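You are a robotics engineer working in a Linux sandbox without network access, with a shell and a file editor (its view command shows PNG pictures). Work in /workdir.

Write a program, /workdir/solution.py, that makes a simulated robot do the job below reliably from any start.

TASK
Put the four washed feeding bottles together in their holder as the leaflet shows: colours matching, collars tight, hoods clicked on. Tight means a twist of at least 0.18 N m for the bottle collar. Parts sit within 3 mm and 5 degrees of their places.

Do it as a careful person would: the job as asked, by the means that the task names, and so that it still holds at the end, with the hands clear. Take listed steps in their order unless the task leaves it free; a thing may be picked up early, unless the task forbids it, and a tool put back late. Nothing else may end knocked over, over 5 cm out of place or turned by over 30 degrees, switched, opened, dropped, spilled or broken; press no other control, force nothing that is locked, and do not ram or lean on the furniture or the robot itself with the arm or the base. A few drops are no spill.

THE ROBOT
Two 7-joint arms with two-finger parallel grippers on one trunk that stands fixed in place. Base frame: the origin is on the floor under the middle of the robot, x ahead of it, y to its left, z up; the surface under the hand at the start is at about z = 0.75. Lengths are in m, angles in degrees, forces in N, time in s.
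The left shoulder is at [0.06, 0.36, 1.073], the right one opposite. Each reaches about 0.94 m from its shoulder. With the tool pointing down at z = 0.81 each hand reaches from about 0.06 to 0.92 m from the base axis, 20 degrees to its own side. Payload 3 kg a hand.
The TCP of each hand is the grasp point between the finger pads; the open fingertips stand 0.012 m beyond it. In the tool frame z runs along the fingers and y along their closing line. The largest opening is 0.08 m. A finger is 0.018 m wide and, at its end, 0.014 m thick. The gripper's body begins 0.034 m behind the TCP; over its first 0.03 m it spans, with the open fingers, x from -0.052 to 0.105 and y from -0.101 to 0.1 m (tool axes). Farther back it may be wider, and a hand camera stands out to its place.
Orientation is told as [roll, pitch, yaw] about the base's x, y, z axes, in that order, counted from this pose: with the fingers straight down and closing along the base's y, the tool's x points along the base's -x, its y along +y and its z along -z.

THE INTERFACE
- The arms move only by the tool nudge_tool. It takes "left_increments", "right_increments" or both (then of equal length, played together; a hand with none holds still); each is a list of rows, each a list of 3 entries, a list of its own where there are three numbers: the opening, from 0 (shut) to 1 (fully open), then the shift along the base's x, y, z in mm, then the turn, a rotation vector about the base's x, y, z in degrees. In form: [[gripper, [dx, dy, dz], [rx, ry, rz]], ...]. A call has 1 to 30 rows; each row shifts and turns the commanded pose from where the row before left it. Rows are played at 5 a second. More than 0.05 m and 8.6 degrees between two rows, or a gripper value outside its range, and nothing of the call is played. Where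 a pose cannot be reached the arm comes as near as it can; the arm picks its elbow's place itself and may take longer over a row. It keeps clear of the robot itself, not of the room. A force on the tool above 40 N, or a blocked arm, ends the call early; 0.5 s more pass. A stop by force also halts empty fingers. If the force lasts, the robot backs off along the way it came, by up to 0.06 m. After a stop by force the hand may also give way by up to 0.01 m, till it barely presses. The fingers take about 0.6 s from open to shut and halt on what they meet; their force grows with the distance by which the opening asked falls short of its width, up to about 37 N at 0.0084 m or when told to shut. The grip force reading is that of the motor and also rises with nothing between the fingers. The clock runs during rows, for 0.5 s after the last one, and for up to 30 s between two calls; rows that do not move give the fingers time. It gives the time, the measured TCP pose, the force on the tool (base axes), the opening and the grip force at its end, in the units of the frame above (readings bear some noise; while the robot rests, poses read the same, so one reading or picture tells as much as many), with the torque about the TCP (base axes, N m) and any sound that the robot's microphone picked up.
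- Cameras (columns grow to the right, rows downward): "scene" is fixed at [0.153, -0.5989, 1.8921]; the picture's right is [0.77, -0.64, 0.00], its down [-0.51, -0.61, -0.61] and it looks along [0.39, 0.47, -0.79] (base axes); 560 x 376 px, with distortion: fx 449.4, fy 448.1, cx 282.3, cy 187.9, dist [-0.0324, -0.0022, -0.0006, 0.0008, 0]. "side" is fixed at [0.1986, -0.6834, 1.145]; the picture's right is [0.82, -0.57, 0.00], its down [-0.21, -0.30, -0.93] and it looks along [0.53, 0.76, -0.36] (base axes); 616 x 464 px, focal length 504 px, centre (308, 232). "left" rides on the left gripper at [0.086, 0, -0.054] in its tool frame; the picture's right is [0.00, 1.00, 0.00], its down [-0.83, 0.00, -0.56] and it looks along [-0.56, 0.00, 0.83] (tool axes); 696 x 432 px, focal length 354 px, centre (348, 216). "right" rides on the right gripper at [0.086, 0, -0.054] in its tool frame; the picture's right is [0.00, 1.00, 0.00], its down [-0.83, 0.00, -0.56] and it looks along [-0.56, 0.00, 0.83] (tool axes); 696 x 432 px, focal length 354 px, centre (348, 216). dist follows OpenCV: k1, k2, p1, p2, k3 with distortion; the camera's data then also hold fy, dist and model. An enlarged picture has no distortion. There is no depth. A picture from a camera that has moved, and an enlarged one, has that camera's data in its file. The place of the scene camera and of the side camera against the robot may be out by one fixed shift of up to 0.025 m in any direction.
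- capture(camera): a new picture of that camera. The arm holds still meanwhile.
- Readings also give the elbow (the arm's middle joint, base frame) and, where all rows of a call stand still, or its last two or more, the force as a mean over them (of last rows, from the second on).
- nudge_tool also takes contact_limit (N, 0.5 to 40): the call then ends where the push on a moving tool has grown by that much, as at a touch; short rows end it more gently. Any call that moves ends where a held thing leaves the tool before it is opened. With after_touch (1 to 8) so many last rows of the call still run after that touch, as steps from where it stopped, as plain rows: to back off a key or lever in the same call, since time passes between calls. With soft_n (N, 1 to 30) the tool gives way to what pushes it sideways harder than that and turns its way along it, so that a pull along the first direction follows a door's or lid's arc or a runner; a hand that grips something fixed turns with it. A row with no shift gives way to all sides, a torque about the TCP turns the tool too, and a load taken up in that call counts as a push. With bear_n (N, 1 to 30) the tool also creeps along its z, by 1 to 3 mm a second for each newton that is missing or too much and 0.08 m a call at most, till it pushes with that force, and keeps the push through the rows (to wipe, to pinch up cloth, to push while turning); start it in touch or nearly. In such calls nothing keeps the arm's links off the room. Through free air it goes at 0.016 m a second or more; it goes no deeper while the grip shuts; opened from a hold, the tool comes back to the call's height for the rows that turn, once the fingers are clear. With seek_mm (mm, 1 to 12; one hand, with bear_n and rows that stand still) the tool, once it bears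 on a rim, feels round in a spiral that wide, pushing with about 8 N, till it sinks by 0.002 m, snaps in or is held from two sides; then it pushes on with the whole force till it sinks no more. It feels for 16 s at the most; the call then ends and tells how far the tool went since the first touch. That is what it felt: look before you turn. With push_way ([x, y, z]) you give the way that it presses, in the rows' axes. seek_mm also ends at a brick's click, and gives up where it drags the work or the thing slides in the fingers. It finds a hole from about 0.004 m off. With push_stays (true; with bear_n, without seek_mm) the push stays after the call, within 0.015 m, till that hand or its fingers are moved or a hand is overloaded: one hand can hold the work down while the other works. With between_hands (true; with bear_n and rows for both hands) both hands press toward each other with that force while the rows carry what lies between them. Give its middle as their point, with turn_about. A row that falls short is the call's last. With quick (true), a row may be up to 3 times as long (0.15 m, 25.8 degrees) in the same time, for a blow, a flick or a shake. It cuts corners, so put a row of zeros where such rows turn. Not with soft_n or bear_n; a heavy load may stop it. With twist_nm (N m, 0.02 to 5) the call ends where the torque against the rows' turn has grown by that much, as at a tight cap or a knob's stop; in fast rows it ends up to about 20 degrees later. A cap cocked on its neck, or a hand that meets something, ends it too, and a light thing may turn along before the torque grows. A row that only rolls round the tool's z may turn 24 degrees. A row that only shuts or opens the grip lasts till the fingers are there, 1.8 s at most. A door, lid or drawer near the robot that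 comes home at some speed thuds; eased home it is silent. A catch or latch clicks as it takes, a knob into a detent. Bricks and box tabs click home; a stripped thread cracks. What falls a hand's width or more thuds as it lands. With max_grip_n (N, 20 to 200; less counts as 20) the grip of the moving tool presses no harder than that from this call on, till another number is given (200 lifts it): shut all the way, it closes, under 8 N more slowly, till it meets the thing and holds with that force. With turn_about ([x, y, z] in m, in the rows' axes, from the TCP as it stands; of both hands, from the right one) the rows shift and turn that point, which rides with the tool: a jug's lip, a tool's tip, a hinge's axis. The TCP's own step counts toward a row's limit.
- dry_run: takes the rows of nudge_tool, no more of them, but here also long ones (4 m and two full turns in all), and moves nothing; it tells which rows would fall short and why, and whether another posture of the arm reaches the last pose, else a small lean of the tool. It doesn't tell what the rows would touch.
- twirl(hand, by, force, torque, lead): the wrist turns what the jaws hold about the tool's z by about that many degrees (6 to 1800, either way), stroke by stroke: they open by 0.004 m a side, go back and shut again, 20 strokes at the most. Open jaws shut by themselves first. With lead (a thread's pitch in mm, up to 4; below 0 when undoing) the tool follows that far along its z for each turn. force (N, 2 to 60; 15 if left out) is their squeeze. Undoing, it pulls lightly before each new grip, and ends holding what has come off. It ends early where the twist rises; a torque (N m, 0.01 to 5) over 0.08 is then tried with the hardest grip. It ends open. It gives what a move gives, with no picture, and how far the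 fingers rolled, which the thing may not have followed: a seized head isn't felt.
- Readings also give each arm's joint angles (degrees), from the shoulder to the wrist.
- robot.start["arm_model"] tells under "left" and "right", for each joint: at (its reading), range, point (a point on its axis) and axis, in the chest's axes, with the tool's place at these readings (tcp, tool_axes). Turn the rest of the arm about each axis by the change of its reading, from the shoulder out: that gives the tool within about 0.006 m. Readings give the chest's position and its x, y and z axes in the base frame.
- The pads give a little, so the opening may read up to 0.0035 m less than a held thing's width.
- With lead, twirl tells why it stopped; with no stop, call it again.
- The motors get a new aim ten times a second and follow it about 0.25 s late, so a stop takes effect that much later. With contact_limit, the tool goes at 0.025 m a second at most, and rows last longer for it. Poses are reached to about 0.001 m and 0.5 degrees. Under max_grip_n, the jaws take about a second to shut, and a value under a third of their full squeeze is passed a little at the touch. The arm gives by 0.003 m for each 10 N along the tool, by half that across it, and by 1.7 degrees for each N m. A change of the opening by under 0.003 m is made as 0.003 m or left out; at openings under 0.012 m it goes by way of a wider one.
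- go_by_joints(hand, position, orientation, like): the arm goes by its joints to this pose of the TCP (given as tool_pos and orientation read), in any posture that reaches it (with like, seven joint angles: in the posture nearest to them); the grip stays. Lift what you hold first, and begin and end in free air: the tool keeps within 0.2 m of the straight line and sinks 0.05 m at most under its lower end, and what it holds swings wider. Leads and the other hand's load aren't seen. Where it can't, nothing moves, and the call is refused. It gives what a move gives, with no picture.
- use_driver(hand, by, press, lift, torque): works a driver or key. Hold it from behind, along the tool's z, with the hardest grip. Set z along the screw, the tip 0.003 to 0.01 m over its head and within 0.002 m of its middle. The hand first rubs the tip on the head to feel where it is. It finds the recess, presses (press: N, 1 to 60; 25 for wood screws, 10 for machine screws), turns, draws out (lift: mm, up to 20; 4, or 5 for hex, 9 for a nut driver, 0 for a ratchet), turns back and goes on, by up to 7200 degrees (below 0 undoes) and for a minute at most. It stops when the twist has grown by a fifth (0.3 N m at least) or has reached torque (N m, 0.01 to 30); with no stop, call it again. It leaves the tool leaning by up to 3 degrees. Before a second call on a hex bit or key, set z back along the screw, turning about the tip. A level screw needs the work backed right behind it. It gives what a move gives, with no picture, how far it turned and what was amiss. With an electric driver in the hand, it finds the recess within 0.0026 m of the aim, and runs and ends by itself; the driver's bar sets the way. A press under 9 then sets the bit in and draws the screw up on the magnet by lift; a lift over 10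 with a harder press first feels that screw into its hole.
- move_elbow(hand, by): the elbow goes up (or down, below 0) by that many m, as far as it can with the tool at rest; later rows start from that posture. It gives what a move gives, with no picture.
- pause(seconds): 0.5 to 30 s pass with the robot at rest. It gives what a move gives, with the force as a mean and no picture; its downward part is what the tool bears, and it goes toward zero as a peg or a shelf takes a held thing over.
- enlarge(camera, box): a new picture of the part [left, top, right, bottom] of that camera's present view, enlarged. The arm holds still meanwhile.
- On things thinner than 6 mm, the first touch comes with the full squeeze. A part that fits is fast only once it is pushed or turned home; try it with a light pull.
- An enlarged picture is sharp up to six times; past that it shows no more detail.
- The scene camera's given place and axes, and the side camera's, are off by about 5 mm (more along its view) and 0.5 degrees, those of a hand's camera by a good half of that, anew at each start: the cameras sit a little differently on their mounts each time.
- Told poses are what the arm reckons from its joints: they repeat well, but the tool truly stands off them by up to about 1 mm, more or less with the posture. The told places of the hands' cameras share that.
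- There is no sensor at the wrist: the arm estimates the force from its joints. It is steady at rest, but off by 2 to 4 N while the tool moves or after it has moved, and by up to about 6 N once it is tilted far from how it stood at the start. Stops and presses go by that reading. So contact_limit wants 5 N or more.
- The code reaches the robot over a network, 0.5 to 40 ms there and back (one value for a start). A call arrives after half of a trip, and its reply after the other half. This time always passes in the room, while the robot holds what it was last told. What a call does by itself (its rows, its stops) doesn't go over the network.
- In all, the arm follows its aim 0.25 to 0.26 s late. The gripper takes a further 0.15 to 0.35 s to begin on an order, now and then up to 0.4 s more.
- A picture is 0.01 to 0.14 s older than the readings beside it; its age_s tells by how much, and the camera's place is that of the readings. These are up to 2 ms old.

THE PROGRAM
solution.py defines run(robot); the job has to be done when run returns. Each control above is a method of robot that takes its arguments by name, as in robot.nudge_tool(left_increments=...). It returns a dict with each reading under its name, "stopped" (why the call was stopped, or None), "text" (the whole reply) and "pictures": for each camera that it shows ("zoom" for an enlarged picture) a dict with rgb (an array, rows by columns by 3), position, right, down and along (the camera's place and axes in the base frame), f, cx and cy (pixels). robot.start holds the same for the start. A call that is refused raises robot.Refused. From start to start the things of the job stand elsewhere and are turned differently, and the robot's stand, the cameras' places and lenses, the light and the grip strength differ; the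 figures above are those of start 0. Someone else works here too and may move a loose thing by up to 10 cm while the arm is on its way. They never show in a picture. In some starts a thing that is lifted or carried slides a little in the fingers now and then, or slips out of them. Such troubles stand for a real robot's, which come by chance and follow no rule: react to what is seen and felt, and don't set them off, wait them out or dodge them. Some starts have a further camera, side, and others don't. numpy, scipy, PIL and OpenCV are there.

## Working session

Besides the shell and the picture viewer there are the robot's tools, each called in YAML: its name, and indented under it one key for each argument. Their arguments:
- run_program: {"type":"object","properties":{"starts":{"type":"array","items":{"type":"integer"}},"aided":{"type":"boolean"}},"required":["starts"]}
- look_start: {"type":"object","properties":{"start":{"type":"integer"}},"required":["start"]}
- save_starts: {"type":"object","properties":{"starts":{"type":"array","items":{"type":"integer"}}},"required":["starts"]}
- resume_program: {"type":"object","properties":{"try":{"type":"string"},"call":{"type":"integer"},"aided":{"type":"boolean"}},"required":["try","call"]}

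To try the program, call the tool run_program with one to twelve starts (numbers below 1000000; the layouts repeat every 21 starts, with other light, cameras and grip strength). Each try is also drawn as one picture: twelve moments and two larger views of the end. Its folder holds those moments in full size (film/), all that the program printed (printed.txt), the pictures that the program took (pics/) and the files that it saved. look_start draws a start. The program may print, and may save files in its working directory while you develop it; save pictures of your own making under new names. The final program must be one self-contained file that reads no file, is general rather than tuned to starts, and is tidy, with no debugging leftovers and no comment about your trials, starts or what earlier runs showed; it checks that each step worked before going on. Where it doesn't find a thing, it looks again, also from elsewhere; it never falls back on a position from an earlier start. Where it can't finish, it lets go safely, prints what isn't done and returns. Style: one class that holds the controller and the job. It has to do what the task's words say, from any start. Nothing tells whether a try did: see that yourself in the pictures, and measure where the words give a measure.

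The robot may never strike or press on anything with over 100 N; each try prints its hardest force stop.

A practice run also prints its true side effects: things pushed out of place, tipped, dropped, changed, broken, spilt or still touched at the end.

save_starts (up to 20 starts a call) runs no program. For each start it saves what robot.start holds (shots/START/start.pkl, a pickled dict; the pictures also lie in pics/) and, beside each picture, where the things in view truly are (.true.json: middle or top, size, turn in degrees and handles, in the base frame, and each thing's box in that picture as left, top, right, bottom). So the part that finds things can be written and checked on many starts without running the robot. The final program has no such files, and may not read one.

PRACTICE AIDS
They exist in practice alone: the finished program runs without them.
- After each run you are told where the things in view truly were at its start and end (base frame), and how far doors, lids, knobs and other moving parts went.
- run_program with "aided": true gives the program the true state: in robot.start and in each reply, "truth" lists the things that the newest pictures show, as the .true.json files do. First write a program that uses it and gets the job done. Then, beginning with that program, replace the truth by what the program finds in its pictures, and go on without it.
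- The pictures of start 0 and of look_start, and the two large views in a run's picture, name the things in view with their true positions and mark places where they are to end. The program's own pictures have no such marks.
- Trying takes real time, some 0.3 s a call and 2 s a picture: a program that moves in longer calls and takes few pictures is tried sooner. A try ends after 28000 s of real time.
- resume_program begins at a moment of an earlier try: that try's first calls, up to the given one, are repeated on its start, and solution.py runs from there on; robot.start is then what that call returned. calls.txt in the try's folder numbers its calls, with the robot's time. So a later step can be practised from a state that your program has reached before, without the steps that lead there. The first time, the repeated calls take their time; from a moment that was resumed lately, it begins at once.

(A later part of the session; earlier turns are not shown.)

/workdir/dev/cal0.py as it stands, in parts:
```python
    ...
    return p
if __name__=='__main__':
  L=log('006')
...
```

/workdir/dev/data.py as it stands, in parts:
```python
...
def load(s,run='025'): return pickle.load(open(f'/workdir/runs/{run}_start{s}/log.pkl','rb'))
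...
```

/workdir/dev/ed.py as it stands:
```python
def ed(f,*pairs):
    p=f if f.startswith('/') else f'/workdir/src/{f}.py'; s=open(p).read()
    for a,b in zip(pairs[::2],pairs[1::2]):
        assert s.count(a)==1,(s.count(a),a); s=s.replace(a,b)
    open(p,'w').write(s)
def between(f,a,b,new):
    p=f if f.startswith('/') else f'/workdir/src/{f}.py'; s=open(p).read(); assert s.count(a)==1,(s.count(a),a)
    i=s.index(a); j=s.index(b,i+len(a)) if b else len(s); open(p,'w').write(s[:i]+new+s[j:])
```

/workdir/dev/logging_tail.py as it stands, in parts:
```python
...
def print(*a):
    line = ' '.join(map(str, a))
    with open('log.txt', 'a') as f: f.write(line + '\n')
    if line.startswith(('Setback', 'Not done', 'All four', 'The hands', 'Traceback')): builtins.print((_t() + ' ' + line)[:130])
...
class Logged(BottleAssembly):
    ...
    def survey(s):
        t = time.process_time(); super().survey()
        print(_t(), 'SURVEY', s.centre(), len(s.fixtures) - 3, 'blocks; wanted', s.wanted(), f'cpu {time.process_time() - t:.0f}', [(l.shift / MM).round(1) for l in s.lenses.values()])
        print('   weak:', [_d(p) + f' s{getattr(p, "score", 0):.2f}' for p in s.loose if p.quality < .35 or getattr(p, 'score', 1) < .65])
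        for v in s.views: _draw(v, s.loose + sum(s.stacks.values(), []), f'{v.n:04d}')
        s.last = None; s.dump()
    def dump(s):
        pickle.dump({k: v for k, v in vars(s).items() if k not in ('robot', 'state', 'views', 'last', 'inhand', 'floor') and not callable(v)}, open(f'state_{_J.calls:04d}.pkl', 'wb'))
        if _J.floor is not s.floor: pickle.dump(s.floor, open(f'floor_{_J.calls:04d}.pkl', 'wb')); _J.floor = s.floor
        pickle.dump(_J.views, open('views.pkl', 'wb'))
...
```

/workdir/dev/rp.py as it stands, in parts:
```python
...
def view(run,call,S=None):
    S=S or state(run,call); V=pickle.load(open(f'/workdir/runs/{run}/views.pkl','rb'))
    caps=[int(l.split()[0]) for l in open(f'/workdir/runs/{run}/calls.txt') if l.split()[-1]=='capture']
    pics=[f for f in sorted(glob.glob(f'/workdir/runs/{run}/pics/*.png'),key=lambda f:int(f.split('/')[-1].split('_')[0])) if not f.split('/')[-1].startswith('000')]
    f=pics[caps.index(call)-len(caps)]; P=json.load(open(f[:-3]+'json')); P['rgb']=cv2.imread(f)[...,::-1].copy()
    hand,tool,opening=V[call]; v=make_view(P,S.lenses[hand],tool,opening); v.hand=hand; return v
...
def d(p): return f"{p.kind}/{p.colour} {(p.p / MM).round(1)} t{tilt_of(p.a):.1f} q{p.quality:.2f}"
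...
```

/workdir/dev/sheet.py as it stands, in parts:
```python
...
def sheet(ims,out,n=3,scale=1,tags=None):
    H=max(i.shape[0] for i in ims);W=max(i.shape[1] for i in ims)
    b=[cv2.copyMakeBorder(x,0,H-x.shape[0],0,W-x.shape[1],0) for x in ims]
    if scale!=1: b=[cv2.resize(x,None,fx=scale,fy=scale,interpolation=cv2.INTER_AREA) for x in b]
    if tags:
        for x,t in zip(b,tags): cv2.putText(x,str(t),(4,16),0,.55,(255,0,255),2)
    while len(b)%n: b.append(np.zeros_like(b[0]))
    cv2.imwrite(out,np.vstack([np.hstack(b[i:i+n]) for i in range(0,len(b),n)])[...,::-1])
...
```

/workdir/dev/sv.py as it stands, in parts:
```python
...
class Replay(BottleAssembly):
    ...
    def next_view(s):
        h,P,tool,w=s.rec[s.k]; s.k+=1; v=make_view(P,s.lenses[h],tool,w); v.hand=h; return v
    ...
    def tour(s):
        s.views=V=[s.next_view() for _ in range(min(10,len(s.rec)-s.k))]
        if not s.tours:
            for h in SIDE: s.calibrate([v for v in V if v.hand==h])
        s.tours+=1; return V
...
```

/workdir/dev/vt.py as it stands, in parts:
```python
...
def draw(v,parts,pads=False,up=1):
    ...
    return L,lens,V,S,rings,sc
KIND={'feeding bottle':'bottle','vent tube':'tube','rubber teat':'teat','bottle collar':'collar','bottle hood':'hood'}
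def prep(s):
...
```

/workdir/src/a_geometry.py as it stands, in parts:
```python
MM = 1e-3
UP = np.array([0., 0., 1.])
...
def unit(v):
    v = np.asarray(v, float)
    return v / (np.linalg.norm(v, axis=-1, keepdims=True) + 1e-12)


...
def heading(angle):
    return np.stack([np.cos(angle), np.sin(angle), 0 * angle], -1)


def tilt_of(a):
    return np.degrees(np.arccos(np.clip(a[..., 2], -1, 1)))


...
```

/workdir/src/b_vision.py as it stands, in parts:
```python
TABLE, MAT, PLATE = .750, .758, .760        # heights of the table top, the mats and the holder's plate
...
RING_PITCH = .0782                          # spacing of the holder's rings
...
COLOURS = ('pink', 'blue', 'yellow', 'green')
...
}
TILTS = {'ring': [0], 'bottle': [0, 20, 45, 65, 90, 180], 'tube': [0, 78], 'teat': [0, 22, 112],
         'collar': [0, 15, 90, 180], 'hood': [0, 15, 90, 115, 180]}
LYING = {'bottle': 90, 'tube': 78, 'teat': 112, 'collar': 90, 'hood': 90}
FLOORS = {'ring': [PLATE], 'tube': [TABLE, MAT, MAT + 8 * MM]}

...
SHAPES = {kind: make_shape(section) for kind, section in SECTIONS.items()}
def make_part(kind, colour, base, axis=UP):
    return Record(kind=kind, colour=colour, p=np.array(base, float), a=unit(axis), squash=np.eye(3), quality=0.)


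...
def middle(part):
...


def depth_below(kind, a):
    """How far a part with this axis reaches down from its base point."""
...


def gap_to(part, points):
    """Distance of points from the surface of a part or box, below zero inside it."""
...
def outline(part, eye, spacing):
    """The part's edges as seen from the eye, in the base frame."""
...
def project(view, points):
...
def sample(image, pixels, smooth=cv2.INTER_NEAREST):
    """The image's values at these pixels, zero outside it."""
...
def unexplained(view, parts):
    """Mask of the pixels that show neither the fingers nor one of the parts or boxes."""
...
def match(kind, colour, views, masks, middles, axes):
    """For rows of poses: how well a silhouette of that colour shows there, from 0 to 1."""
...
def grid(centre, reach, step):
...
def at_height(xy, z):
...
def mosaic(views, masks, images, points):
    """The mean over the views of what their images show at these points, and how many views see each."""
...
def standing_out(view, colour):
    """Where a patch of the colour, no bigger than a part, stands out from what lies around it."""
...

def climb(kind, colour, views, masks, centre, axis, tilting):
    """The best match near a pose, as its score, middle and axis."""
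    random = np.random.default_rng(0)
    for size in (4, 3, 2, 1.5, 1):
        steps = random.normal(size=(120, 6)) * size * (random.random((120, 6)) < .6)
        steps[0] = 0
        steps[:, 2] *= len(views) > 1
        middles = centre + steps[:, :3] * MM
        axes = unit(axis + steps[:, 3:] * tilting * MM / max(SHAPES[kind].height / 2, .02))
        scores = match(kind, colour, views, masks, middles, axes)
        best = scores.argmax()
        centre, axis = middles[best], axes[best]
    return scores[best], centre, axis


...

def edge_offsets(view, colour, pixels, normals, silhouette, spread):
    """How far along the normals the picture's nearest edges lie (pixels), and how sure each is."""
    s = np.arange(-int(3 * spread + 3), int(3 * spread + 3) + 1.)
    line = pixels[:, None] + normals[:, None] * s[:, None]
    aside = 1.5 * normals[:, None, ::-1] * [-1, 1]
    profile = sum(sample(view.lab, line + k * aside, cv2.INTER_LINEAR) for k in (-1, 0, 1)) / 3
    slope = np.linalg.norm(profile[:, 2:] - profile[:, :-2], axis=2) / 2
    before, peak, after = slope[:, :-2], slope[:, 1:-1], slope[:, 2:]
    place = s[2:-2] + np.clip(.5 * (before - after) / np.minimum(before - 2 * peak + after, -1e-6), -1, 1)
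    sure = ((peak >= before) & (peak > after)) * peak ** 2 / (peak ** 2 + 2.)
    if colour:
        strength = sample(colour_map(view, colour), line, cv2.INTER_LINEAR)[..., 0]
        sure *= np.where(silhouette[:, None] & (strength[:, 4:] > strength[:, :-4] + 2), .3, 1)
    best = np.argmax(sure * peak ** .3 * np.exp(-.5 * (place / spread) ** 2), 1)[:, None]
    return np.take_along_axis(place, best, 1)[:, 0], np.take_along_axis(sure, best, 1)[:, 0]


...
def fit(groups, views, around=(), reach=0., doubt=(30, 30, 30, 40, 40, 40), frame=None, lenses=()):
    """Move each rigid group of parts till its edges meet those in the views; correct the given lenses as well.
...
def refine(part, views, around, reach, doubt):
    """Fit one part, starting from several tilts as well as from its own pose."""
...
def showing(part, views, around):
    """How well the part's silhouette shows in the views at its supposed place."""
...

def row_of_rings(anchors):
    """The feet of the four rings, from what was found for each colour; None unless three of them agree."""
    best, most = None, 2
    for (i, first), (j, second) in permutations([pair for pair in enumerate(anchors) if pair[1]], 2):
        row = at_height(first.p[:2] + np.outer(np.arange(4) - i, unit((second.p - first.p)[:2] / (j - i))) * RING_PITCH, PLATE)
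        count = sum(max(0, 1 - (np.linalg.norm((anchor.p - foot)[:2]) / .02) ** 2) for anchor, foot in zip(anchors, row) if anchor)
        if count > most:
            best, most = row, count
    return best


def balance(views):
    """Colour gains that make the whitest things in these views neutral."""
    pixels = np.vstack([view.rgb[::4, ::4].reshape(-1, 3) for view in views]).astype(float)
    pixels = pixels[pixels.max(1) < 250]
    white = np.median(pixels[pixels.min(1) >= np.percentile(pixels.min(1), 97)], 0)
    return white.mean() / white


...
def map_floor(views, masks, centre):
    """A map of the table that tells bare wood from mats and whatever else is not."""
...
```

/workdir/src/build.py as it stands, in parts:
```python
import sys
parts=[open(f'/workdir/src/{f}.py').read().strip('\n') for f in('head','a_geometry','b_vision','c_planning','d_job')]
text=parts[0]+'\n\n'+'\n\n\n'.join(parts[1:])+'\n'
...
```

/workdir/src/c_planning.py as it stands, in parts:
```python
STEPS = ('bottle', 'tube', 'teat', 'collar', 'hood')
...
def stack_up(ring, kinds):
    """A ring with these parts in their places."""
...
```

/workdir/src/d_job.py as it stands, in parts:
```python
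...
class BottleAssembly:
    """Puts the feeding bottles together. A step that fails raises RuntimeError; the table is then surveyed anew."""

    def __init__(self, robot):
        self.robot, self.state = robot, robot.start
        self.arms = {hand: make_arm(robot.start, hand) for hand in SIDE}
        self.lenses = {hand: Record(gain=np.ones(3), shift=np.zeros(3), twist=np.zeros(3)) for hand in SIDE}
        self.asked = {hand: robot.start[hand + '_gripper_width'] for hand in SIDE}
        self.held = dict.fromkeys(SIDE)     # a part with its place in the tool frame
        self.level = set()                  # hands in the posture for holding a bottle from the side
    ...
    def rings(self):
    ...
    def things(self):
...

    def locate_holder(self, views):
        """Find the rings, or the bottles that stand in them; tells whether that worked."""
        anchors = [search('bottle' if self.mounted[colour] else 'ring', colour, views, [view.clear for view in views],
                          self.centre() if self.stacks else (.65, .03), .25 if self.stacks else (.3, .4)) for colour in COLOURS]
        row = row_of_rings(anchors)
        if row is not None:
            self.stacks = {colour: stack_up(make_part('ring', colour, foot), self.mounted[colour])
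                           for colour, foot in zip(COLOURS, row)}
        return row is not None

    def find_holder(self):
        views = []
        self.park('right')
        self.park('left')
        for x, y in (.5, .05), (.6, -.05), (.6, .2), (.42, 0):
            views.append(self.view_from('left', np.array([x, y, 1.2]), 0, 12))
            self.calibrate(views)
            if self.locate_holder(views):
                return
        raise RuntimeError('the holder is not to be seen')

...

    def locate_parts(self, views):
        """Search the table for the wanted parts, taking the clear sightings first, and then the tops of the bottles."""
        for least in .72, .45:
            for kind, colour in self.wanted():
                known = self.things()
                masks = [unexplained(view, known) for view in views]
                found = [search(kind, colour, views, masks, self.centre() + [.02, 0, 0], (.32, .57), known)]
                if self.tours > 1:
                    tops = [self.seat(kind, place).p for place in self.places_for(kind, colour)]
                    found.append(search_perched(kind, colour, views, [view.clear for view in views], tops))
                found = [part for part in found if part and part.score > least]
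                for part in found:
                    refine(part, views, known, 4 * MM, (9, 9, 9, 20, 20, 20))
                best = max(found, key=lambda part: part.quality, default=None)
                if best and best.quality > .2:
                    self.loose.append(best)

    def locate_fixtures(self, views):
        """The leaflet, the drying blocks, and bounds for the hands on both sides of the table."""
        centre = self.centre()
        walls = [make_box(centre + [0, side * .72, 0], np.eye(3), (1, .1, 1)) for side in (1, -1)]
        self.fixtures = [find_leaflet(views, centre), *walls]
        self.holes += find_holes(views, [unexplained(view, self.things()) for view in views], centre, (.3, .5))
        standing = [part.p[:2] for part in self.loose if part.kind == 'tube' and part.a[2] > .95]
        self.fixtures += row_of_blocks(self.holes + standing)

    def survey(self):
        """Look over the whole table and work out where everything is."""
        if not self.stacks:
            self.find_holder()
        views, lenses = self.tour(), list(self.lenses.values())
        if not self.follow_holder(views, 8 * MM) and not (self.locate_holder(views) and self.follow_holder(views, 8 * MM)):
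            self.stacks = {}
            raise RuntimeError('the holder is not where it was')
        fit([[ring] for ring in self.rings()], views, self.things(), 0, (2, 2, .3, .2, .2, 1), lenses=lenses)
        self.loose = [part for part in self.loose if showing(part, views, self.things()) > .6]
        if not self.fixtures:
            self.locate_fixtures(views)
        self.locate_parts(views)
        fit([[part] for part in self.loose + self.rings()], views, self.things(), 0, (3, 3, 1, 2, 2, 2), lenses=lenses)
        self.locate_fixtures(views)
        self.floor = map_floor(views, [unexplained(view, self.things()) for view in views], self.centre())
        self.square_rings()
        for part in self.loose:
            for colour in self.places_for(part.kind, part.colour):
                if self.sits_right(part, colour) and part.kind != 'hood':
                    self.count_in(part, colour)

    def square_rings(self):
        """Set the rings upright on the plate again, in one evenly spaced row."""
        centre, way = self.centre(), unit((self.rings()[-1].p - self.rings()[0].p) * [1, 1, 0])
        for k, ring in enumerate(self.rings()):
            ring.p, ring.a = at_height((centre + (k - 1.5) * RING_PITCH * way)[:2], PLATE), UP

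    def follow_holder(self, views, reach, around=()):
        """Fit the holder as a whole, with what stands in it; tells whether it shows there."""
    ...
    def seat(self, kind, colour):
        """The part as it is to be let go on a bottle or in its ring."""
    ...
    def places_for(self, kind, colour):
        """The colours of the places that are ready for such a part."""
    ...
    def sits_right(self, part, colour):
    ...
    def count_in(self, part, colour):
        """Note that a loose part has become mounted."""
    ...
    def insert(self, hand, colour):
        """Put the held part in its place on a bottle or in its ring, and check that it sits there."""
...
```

View /tmp/a.png

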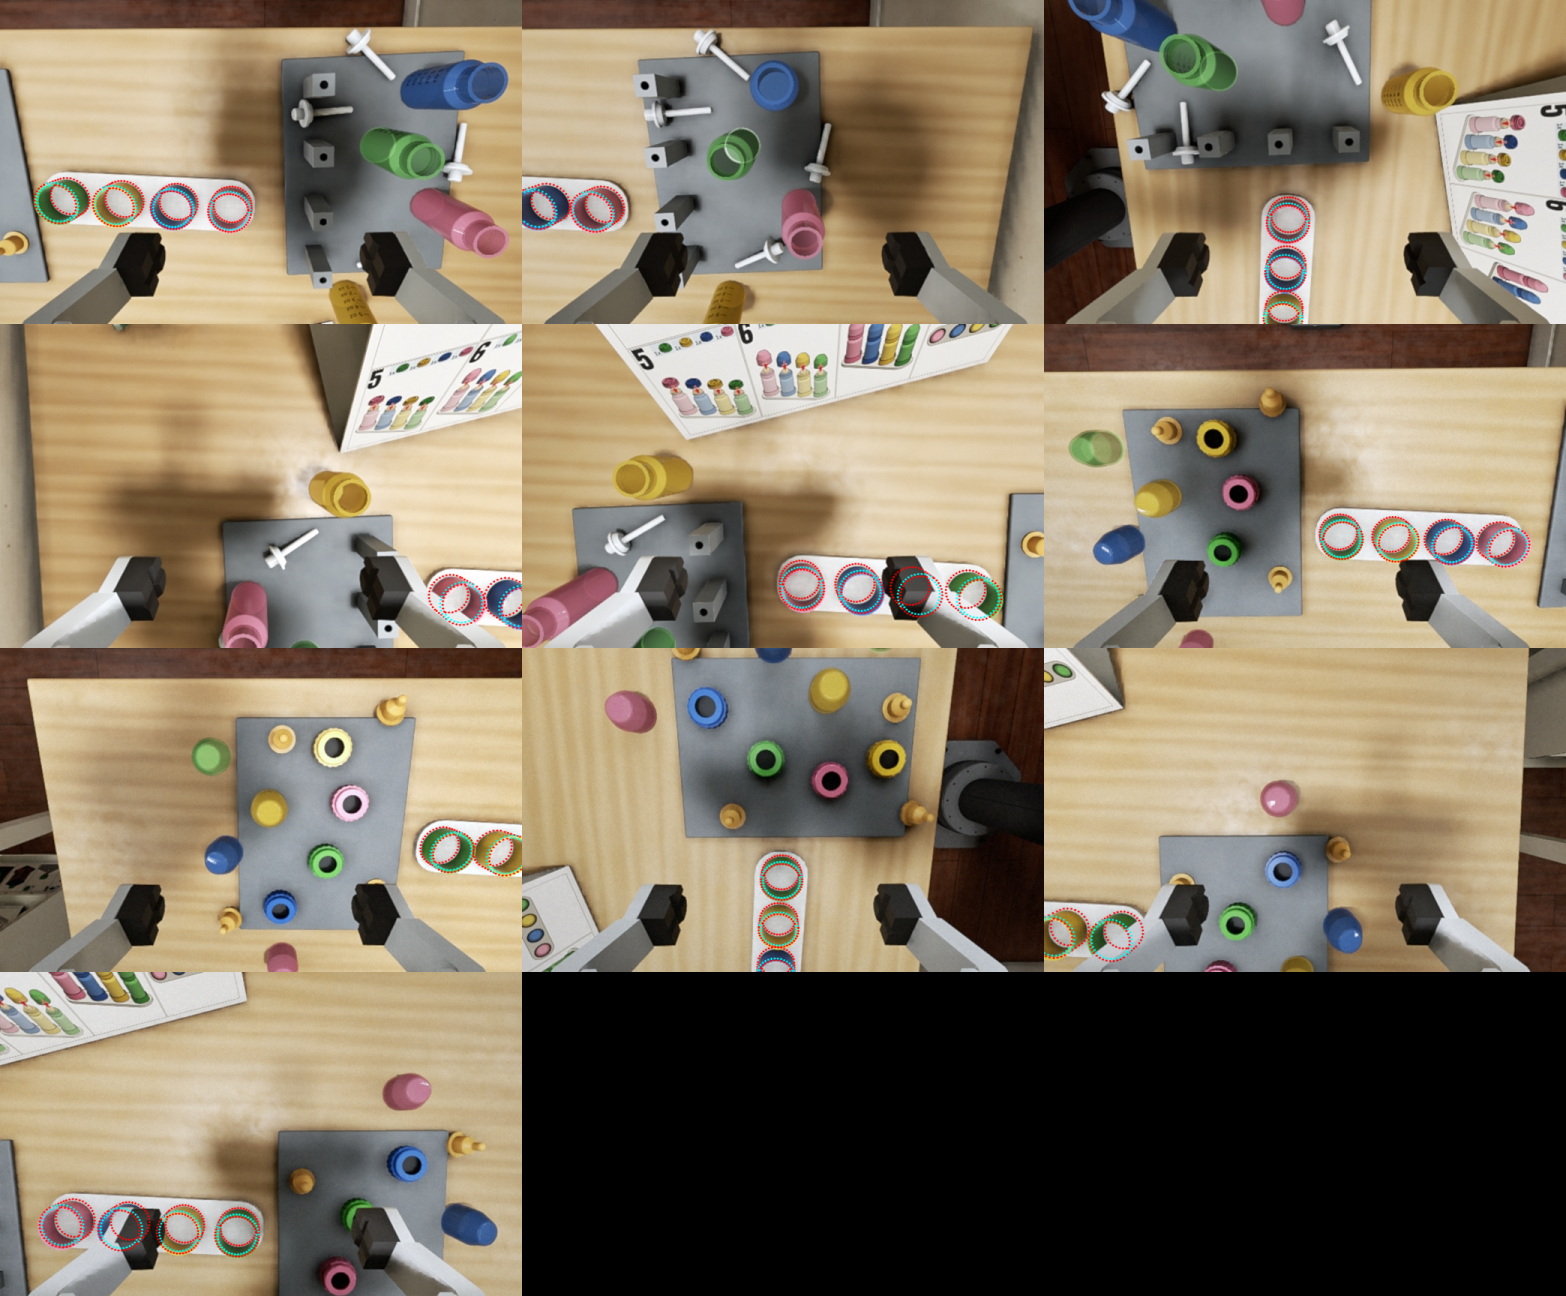

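```bash
cd /workdir && cat > /tmp/e1.py <<'E'
from ed import *
between('b_vision','def climb(kind','def edge_offsets(','''def climb(kind, colour, views, masks, centre, axis):
    """The part that matches best near a pose, with its score."""
    random, half = np.random.default_rng(0), SHAPES[kind].height / 2
    for size in (4, 3, 2, 1.5, 1):
        steps = random.normal(size=(120, 6)) * size * (random.random((120, 6)) < .6)
        steps[0] = 0
        steps[:, 2] *= len(views) > 1
        middles = centre + steps[:, :3] * MM
        axes = unit(axis + steps[:, 3:] * (kind != 'ring') * MM / max(half, .02))
        scores = match(kind, colour, views, masks, middles, axes)
        centre, axis = middles[scores.argmax()], axes[scores.argmax()]
    part = make_part(kind, colour, centre - axis * half, axis)
    part.score = scores.max()
    return part


def search(kind, colour, views, masks, centre, reach, tilts=(0,), count=1, known=()):
    """For each tilt, the likeliest parts of this kind and colour that rest on the table within reach of the centre."""
    shape, xy, found = SHAPES[kind], grid(centre, reach, 3 * MM), []
    patches = [standing_out(view, colour) for view in views]
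    for tilt in tilts:
        turns = max(1, round(np.sin(np.radians(tilt)) * (12 + shape.height * 300)))
        ways = unit(heading(np.arange(turns) * 2 * np.pi / turns) * np.sin(np.radians(tilt)) + UP * np.cos(np.radians(tilt)))
        for floor in FLOORS.get((kind, tilt), [TABLE + 4 * MM]):
            points = at_height(xy, floor + depth_below(kind, ways[0]) + ways[0, 2] * shape.height / 2)
            thick = UP * 27 * MM * (kind == 'tube' and not tilt)
            share, seen = mosaic(views, masks, patches, points + thick)
            width = 3 if kind == 'tube' and tilt else 17 if kind in ('ring', 'collar') else int(shape.radius / 3e-3)
            share = cv2.blur(share * (seen > 0), (width, width))
            for other in known:
                share[gap_to(other, points) < .3 * shape.radius * (kind != 'tube')] = 0
            cells = points[share > max(.08, np.sort(share, None)[-min(share.size, 1200 if tilt else 4000)])]
            middles, axes = np.repeat(cells, turns, 0), np.tile(ways, (len(cells), 1))
            scores = match(kind, colour, views, masks, middles, axes)
            for _ in range(count):
                if scores.max(initial=0) > .2:
                    best = scores.argmax()
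                    found.append(climb(kind, colour, views, masks, middles[best], axes[best]))
                    scores[np.linalg.norm(middles - middles[best], axis=1) < .025] = 0
    return found


def search_perched(kind, colour, views, masks, tops):
    """For each of these base points, the likeliest part of this kind and colour that rests there, straight or askew."""
    random, half, found = np.random.default_rng(0), SHAPES[kind].height / 2, []
    for top in tops:
        size = random.random((1500, 1)) * (np.arange(1500) > 0)[:, None]
        axes = unit(UP + size * random.normal(size=(1500, 3)) * [.4, .4, 0])
        middles = top + half * axes + size * random.normal([0, 0, .008], .007, (1500, 3))
        best = match(kind, colour, views, masks, middles, axes).argmax()
        found.append(climb(kind, colour, views, masks, middles[best], axes[best]))
    return found


def overlap(part, other):
    """Whether two parts would take up the same room."""
    axis = part.p + np.outer(np.linspace(.25, .75, 5), part.a * SHAPES[part.kind].height)
    return np.sum(gap_to(other, axis) < (0 if part.kind == 'tube' else .3 * SHAPES[part.kind].radius)) > 1


''')
ed('b_vision',"FLOORS = {'ring': [PLATE], 'tube': [TABLE, MAT, MAT + 8 * MM]}","FLOORS = {('ring', 0): [PLATE], ('tube', 0): [TABLE, MAT, MAT + 8 * MM], ('tube', 78): [TABLE, MAT]}",
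"TILTS = {'ring': [0], 'bottle': [0, 20, 45, 65, 90, 180], 'tube': [0, 78], 'teat': [0, 22, 112],\n         'collar': [0, 15, 90, 180], 'hood': [0, 15, 90, 115, 180]}",
"TILTS = {'bottle': [0, 20, 45, 65, 90, 180], 'tube': [0, 78], 'teat': [0, 22, 112], 'collar': [0, 15, 90, 180],\n         'hood': [0, 15, 90, 115, 180]}")
between('d_job','    def locate_holder(','    def find_holder(','''    def locate_holder(self, views):
        """Find the rings, or the bottles that stand in them; tells whether that worked."""
        masks, area = [view.clear for view in views], (self.centre(), .25) if self.stacks else ((.65, .03), (.3, .4))
        row = row_of_rings([search('bottle' if self.mounted[colour] else 'ring', colour, views, masks, *area) for colour in COLOURS])
        if row is not None:
            self.stacks = {colour: stack_up(make_part('ring', colour, foot), self.mounted[colour])
                           for colour, foot in zip(COLOURS, row)}
        return row is not None

''')
between('b_vision','def row_of_rings(','def balance(','''def row_of_rings(found):
    """The feet of the four rings, from the parts found for each colour; None unless three of them agree."""
    best, most, anchors = None, 2, [(k, part.p[:2]) for k, parts in enumerate(found) for part in parts]
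    for (i, first), (j, second) in permutations(anchors, 2):
        row = first + np.outer(np.arange(4) - i, unit((second - first) * (j - i))) * RING_PITCH
        count = sum(max(0, 1 - (np.linalg.norm(place - row[k]) / .02) ** 2) for k, place in anchors)
        if count > most:
            best, most = at_height(row, PLATE), count
    return best


''')
between('d_job','    def locate_parts(','    def locate_fixtures(','''    def locate_parts(self, views, kinds, thorough):
        """Search the table and the tops of the bottles for wanted parts. Of rival sightings the clearest counts."""
        known, wanted, found = self.things(), self.wanted(), []
        masks = [unexplained(view, known) for view in views]
        for kind, colour in sorted({pair for pair in wanted if pair[0] in kinds}):
            tilts = TILTS[kind] if thorough or kind == 'tube' else [0]
            found += search(kind, colour, views, masks, self.centre() + [.02, 0, 0], (.32, .57), tilts,
                            wanted.count((kind, colour)) + 1, known)
            if self.tours > 1:
                tops = [self.seat(kind, place).p for place in self.places_for(kind, colour)]
                found += search_perched(kind, colour, views, [view.clear for view in views], tops)
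        found = [part for part in found if part.score > .45]
        for part in found:
            fit([[part]], views, known, 4 * MM, (9, 9, 9, 20, 20, 20))
        for part in sorted(found, key=lambda part: -part.quality * part.score):
            if (part.kind, part.colour) in self.wanted() and not any(overlap(part, other) for other in self.loose):
                if part.quality < .5:
                    refine(part, views, self.things(), 4 * MM, (9, 9, 9, 20, 20, 20))
                if part.quality > (.27 if thorough else .38):
                    self.loose.append(part)

''')
between('d_job','    def survey(self','    def square_rings(','''    def survey(self):
        """Look over the whole table and work out where everything is."""
        def holder_shows():
            parts = sum(self.stacks.values(), [])
            fit([parts], views, self.things(), 8 * MM, (9, 9, .02, .02, .02, 4), lenses=lenses)
            return max(part.quality for part in parts) > .3

        if not self.stacks:
            self.find_holder()
        views, lenses = self.tour(), list(self.lenses.values())
        if not (holder_shows() or self.locate_holder(views) and holder_shows()):
            self.stacks = {}
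            raise RuntimeError('the holder is not where it was')
        self.loose = [part for part in self.loose if showing(part, views, self.things()) > .5]
        fit([[part] for part in self.loose], views, self.things(), 0, (3, 3, 1, 2, 2, 2), lenses=lenses)
        self.loose = [part for part in self.loose if part.quality > .35]
        for kinds, thorough in (['bottle'], False), (STEPS, False), (STEPS, True):
            self.locate_fixtures(views)
            self.locate_parts(views, kinds, thorough)
            fit([[part] for part in self.loose + self.rings()], views, self.things(), 0, (3, 3, 1, 2, 2, 2), lenses=lenses)
        self.locate_fixtures(views)
        self.floor = map_floor(views, [unexplained(view, self.things()) for view in views], self.centre())
        self.square_rings()
        for part in self.loose:
            for colour in self.places_for(part.kind, part.colour):
                if self.sits_right(part, colour) and part.kind != 'hood':
                    self.count_in(part, colour)

''')
E
./py /tmp/e1.py && cat > dev/svall.py <<'E'
from sv import *
import time
KIND={'feeding bottle':'bottle','vent tube':'tube','rubber teat':'teat','bottle collar':'collar','bottle hood':'hood'}
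def true_things(layout):
    T=[]
    for f in glob.glob(f'/workdir/shots/{layout}/pics/*.true.json'):
        for t in json.load(open(f)):
            if t['name'] in KIND and not any(np.linalg.norm(np.subtract(u['centre'],t['centre']))<.01 for u in T): T.append(t)
    return T
def check(j):
    out=[]
    for t in true_things(j.layout):
        P=[p for p in j.loose if p.kind==KIND[t['name']]]
        p=min(P,key=lambda p:np.linalg.norm(middle(p)-t['centre']),default=None)
        if p is None or np.linalg.norm(middle(p)-t['centre'])>.004 or abs(tilt_of(p.a)-t['tilt'])>6: out.append(f"MISS {t['name']} {t['centre']} t{t['tilt']} got {p and d(p)}")
    return out
if __name__=='__main__':
    for run in sys.argv[1:]:
        t=time.process_time(); j=Replay(run)
        try: j.survey()
        except RuntimeError as e: print(run,e); continue
        print(run,'L',j.layout,f'cpu {time.process_time()-t:.0f} blocks',len(j.fixtures)-3,'wanted',j.wanted(),check(j),'weak',[d(p)+f' s{p.score:.2f}' for p in j.loose if p.quality<.42 or p.score<.55],flush=True)
        pickle.dump({k:v for k,v in vars(j).items() if k not in('robot','rec','views')},open(f'/tmp/sv_{run}.pkl','wb'))
E
(./py dev/svall.py 031_start210 031_start212 031_start220 031_start221 031_start222 031_start223 > /tmp/o1.txt 2>&1 & ./py dev/svall.py 031_start224 031_start226 031_start227 031_start228 031_start229 031_start230 > /tmp/o2.txt 2>&1; wait); cat /tmp/o1.txt /tmp/o2.txt | cut -c1-600
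```

```text
Traceback (most recent call last):
  File "/workdir/dev/svall.py", line 22, in <module>
    print(run,'L',j.layout,f'cpu {time.process_time()-t:.0f} blocks',len(j.fixtures)-3,'wanted',j.wanted(),check(j),'weak',[d(p)+f' s{p.score:.2f}' for p in j.loose if p.quality<.42 or p.score<.55],flush=True)
                                                                                                           ~~~~~^^^
  File "/workdir/dev/svall.py", line 12, in check
    for t in true_things(j.layout):
             ~~~~~~~~~~~^^^^^^^^^^
  File "/workdir/dev/svall.py", line 8, in true_things
    if t['name'] in KIND and not any(np.linalg.norm(np.subtract(u['centre'],t['centre']))<.01 for u in T): T.append(t)
       ~^^^^^^^^
TypeError: string indices must be integers, not 'str'
Traceback (most recent call last):
  File "/workdir/dev/svall.py", line 22, in <module>
    print(run,'L',j.layout,f'cpu {time.process_time()-t:.0f} blocks',len(j.fixtures)-3,'wanted',j.wanted(),check(j),'weak',[d(p)+f' s{p.score:.2f}' for p in j.loose if p.quality<.42 or p.score<.55],flush=True)
                                                                                                           ~~~~~^^^
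  File "/workdir/dev/svall.py", line 12, in check
    for t in true_things(j.layout):
             ~~~~~~~~~~~^^^^^^^^^^
  File "/workdir/dev/svall.py", line 8, in true_things
    if t['name'] in KIND and not any(np.linalg.norm(np.subtract(u['centre'],t['centre']))<.01 for u in T): T.append(t)
       ~^^^^^^^^
TypeError: string indices must be integers, not 'str'
```

```bash
cd /workdir && sed -i "s/for t in json.load(open(f)):/for t in json.load(open(f))['things']:/" dev/svall.py && (./py dev/svall.py 031_start210 031_start212 031_start220 031_start221 031_start222 031_start223 > /tmp/o1.txt 2>&1 & ./py dev/svall.py 031_start224 031_start226 031_start227 031_start228 031_start229 031_start230 > /tmp/o2.txt 2>&1; wait); cat /tmp/o1.txt /tmp/o2.txt | cut -c1-600
```

```text
031_start210 L 0 cpu 30 blocks 4 wanted [] [] weak []
031_start212 L 2 cpu 40 blocks 4 wanted [] [] weak ['teat/amber [ 615.  -318.1  751.4] t0.5 q0.56 s0.46']
031_start220 L 10 cpu 33 blocks 4 wanted [] [] weak []
031_start221 L 11 cpu 31 blocks 4 wanted [] [] weak []
031_start222 L 12 cpu 30 blocks 4 wanted [] [] weak []
031_start223 L 13 cpu 31 blocks 4 wanted [] [] weak []
031_start224 L 14 cpu 33 blocks 4 wanted [] [] weak []
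031_start226 L 16 cpu 32 blocks 4 wanted [] [] weak []
031_start227 L 17 cpu 34 blocks 4 wanted [('hood', 'blue'), ('tube', 'white')] ['MISS vent tube [0.722, 0.315, 0.807] t0 got tube/white [601.1 314.1 763.2] t78.6 q0.61'] weak ['collar/yellow [ 564.1 -214.4  758.5] t0.6 q0.52 s0.54']
031_start228 L 18 cpu 31 blocks 4 wanted [('teat', 'amber')] ['MISS rubber teat [0.573, -0.375, 0.769] t0 got teat/amber [ 659.9 -293.4  758.9] t0.6 q0.71'] weak []
031_start229 L 19 cpu 31 blocks 4 wanted [] [] weak []
031_start230 L 20 cpu 31 blocks 4 wanted [] [] weak ['collar/yellow [ 615.3 -163.2  760.2] t1.1 q0.42 s0.60']
```

```bash
cd /workdir && (./py dev/svall.py $(cd runs; ls -d 025_*) > /tmp/o3.txt 2>&1 &) ; cat > /tmp/t.py <<'E'
from sv import *
def crops(run,p,size=60,up=3):
    j=Replay(run); S=pickle.load(open(f'/tmp/sv_{run}.pkl','rb')); j.lenses=S['lenses']; ims=[]; V=[j.next_view() for _ in range(11)][1:]
    for v in V:
        x,y=project(v,np.array(p)).astype(int)
        if 0<x<696 and 0<y<432:
            im=cv2.copyMakeBorder(np.clip(v.rgb*v.lens.gain,0,255).astype(np.uint8),size,size,size,size,0)[y:y+2*size,x:x+2*size]; ims.append(cv2.resize(im,None,fx=up,fy=up,interpolation=cv2.INTER_CUBIC))
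    return ims,V,Record(**S)
if __name__=='__main__':
    A=[]
    for run,p,part in ('031_start227',(.722,.315,.83),make_part('tube','white',(.722,.315,.766))),('031_start227',(.7414,-.3733,.773),make_part('hood','blue',(.7414,-.3733,.7502))),('031_start228',(.573,-.375,.769),make_part('teat','amber',(.573,-.375,.7505))):
        ims,V,S=crops(run,p,50,3); A+=(ims+[ims[0]*0]*5)[:5]
        print([round(float(showing(part,[v],things(S))),2) for v in V], showing(part,V,things(S))); fit([[part]],V,things(S),.003); print(d(part),showing(part,V,things(S)))
    sheet(A,'/tmp/a.png',5,1)
E
./py /tmp/t.py
```

```text
[0.49, 0.0, 0.61, 0.0, 0.56, 0.0, 0.0, 0.0, 0.0, 0.0] 0.7376671279689606
tube/white [721.3 313.6 766.6] t0.8 q0.52 0.836136697746138
[0.0, 0.0, 0.0, 0.0, 0.0, 0.47, 0.41, 0.0, 0.41, 0.45] 0.5113121709595514
hood/blue [ 741.6 -373.3  750.4] t1.1 q0.71 0.5140625
[0.0, 0.0, 0.0, 0.0, 0.0, 0.77, 0.77, 0.0, 0.0, 0.0] 0.8585359255472819
teat/amber [ 572.9 -375.   750.9] t0.8 q0.58 0.8637514644198947
```

View /tmp/a.png

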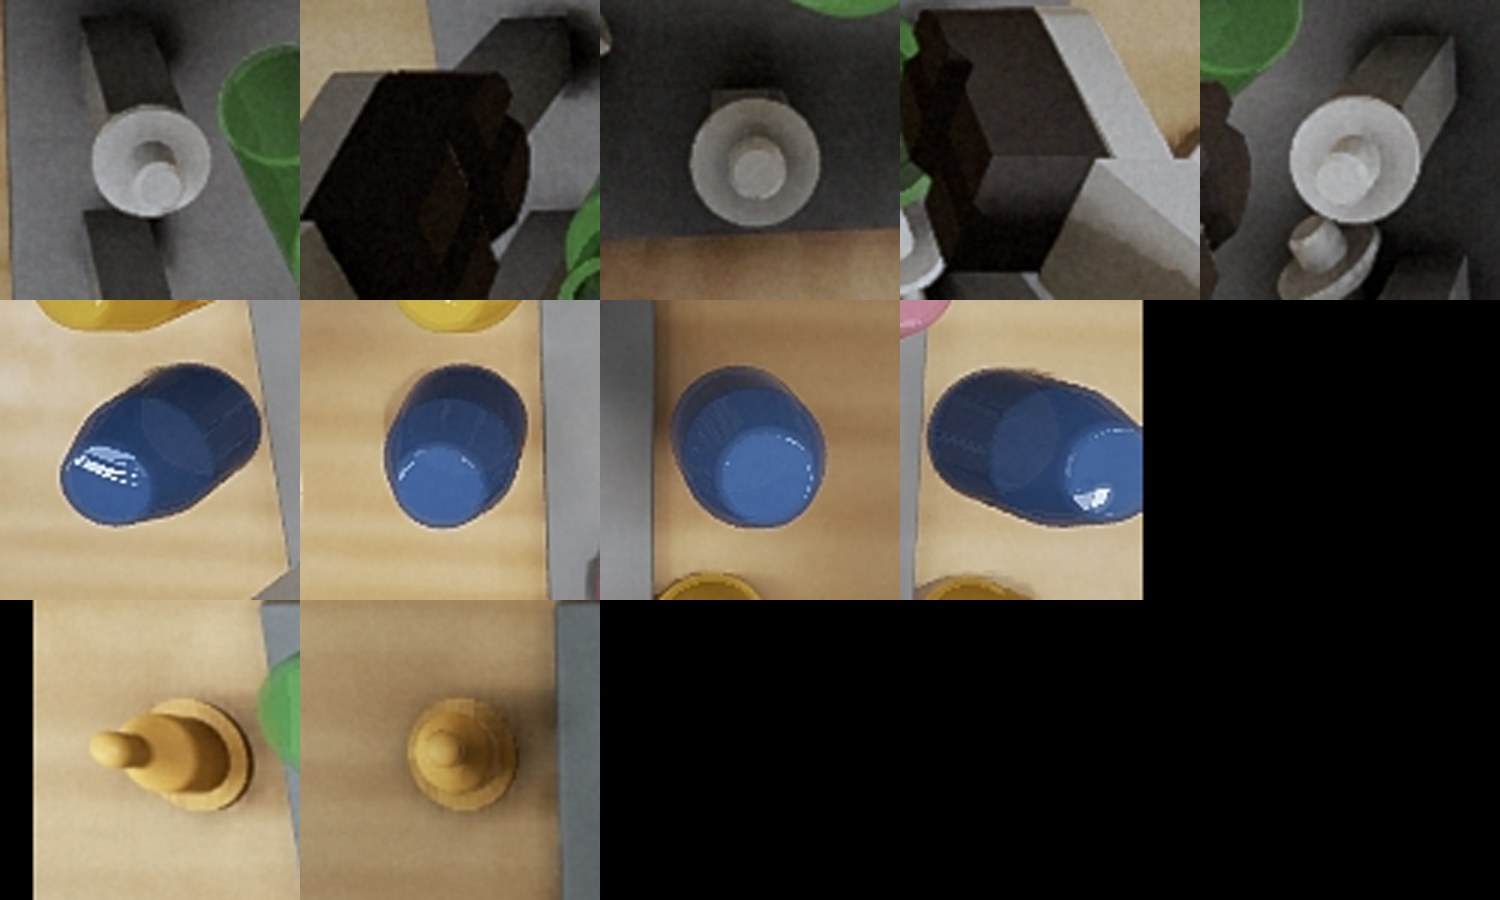

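```bash
cd /workdir && ./py - <<'E'
import sys; sys.path.insert(0,'/tmp')
from t import *
ims,V,S=crops('031_start228',(.573,-.375,.769))
known=things(S); masks=[unexplained(v,known) for v in V]
P=np.array([[.573,-.375,.7727]])
for v,m in zip(V,masks):
    px=project(v,P); print(px.round(), sample(m,px), sample(standing_out(v,'amber'),px), sample(v.hsv,px))
print([d(p)+f' {p.score:.2f}' for p in search('teat','amber',V,masks,S.stacks['blue'][0].p,(.32,.57),[0],3,known)])
part=make_part('teat','amber',(.573,-.375,.754)); print(match('teat','amber',V,masks,middle(part)[None],part.a[None]))
xy=grid(S.stacks['blue'][0].p,(.32,.57),3*MM); pts=at_height(xy,.7727)
share,seen=mosaic(V,masks,[standing_out(v,'amber') for v in V],pts); share=cv2.blur(share*(seen>0),(6,6)); print(np.sort(share,None)[-4000], share[np.linalg.norm(pts-P,axis=2)<.004])
cv2.imwrite('/tmp/a.png',cv2.resize(share[::-1,::-1]*255,None,fx=2,fy=2))
ims,V,S=crops('031_start227',(.573,-.375,.769))
part=make_part('hood','blue',(.7416,-.3733,.7504))
for v in V[5:7]:
    P,N,T,s=outline(part,v.eye,.008); print(sample(v.hsv,project(v,(P-.002*N)[s]))[:,:2].round(2).T)
E
```

```text
[[-301.  124.]] [0] [0.] [[0. 0. 0.]]
[[-528.  128.]] [0] [0.] [[0. 0. 0.]]
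[[212. 674.]] [0] [0.] [[0. 0. 0.]]
[[1134.  509.]] [0] [0.] [[0. 0. 0.]]
[[902. 494.]] [0] [0.] [[0. 0. 0.]]
[[ 37. 116.]] [0] [1.] [[33.759   0.7784  0.4371]]
[[270. 116.]] [0] [1.] [[36.5256  0.622   0.6344]]
[[568. -71.]] [0] [0.] [[0. 0. 0.]]
[[418. 518.]] [0] [0.] [[0. 0. 0.]]
[[647. 501.]] [0] [0.] [[0. 0. 0.]]
['teat/amber [494.9 444.5 757.3] t37.6 q0.00 0.38', 'teat/amber [495.5 457.  760.3] t4.9 q0.00 0.35', 'teat/amber [ 591.6 -361.1  754.3] t9.7 q0.00 0.33']
[0.4753]
0.083333336 [0. 0. 0. 0.]
[[218.68 218.49 224.56 219.82 225.55 244.6  250.51 265.53 245.94 222.78 223.72 222.5  251.53 259.99 225.31 350.97 241.16 239.86 236.28 232.53 228.84 221.43 238.38 219.94 222.07 221.49 221.26 220.78]
 [  0.62   0.57   0.36   0.49   0.36   0.14   0.14   0.09   0.13   0.39   0.37   0.39   0.12   0.11   0.28   0.07   0.16   0.11   0.16   0.21   0.26   0.34   0.15   0.39   0.31   0.34   0.39   0.35]]
[[217.99 219.28 239.02 242.01 237.71 281.31 239.53 239.77 227.52 225.61 266.55 230.05 225.67 230.21 224.73 223.57 235.74 233.1  228.18 234.71 252.29 221.3  222.28 220.73 221.36 219.88 221.39 222.84
  221.61 220.79]
 [  0.58   0.57   0.15   0.17   0.19   0.09   0.19   0.15   0.3    0.37   0.1    0.23   0.34   0.24   0.32   0.34   0.19   0.18   0.24   0.19   0.08   0.41   0.32   0.36   0.4    0.41   0.36   0.23
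    0.33   0.39]][ WARN:0@1.376] global loadsave.cpp:1063 imwrite_ Unsupported depth image for selected encoder is fallbacked to CV_8U.
```

View /tmp/a.png

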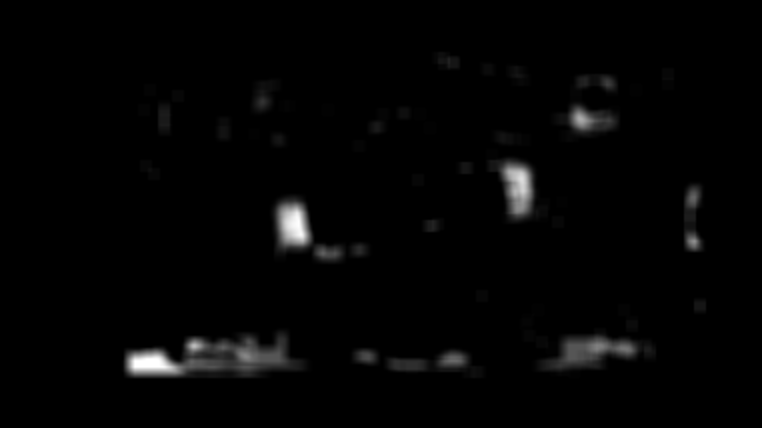

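```bash
cd /workdir && ./py - <<'E'
import sys; sys.path.insert(0,'/tmp')
from t import *
ims,V,S=crops('031_start228',(.573,-.375,.769))
print([d(p)+f' s{p.score:.2f}' for p in S.loose if p.kind in('hood','collar','teat')], [f.p.round(3) for f in S.fixtures])
sheet([draw(v,S.loose) for v in V[5:7]]+[v.rgb*unexplained(v,things(S))[...,None] for v in V[5:7]],'/tmp/a.png',2,1)
E
cat /tmp/o3.txt | cut -c1-500
```

```text
['hood/green [ 564.6 -298.4  758.2] t0.4 q0.79 s0.83', 'hood/yellow [ 553.3 -131.1  758.2] t1.2 q0.74 s0.87', 'teat/amber [ 659.9 -293.4  758.9] t0.6 q0.71 s0.88', 'hood/pink [ 785.1 -329.5  758.3] t0.8 q0.78 s0.81', 'teat/amber [ 725.  -138.3  758.6] t0.4 q0.62 s0.94', 'teat/amber [ 924.3 -295.5  750.6] t0.1 q0.65 s0.87', 'hood/blue [ 702.4 -370.9  750.6] t1.5 q0.68 s0.74', 'collar/green [ 722.9 -244.2  758.3] t0.1 q0.53 s0.92', 'collar/yellow [ 549.8 -232.3  758.9] t0.4 q0.53 s0.89', 'collar/pink [ 644.7 -215.3  759.1] t0.9 q0.53 s0.90', 'collar/blue [ 901.1 -201.   750.5] t1.1 q0.50 s0.92'] [array([1.085, 0.096, 0.854]), array([0.731, 0.803, 0.759]), array([ 0.731, -0.637,  0.759]), array([0.81 , 0.322, 0.792]), array([0.73 , 0.314, 0.792]), array([0.65 , 0.307, 0.792]), array([0.571, 0.299, 0.792])]
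025_start105 L 0 cpu 31 blocks 4 wanted [] [] weak []
```

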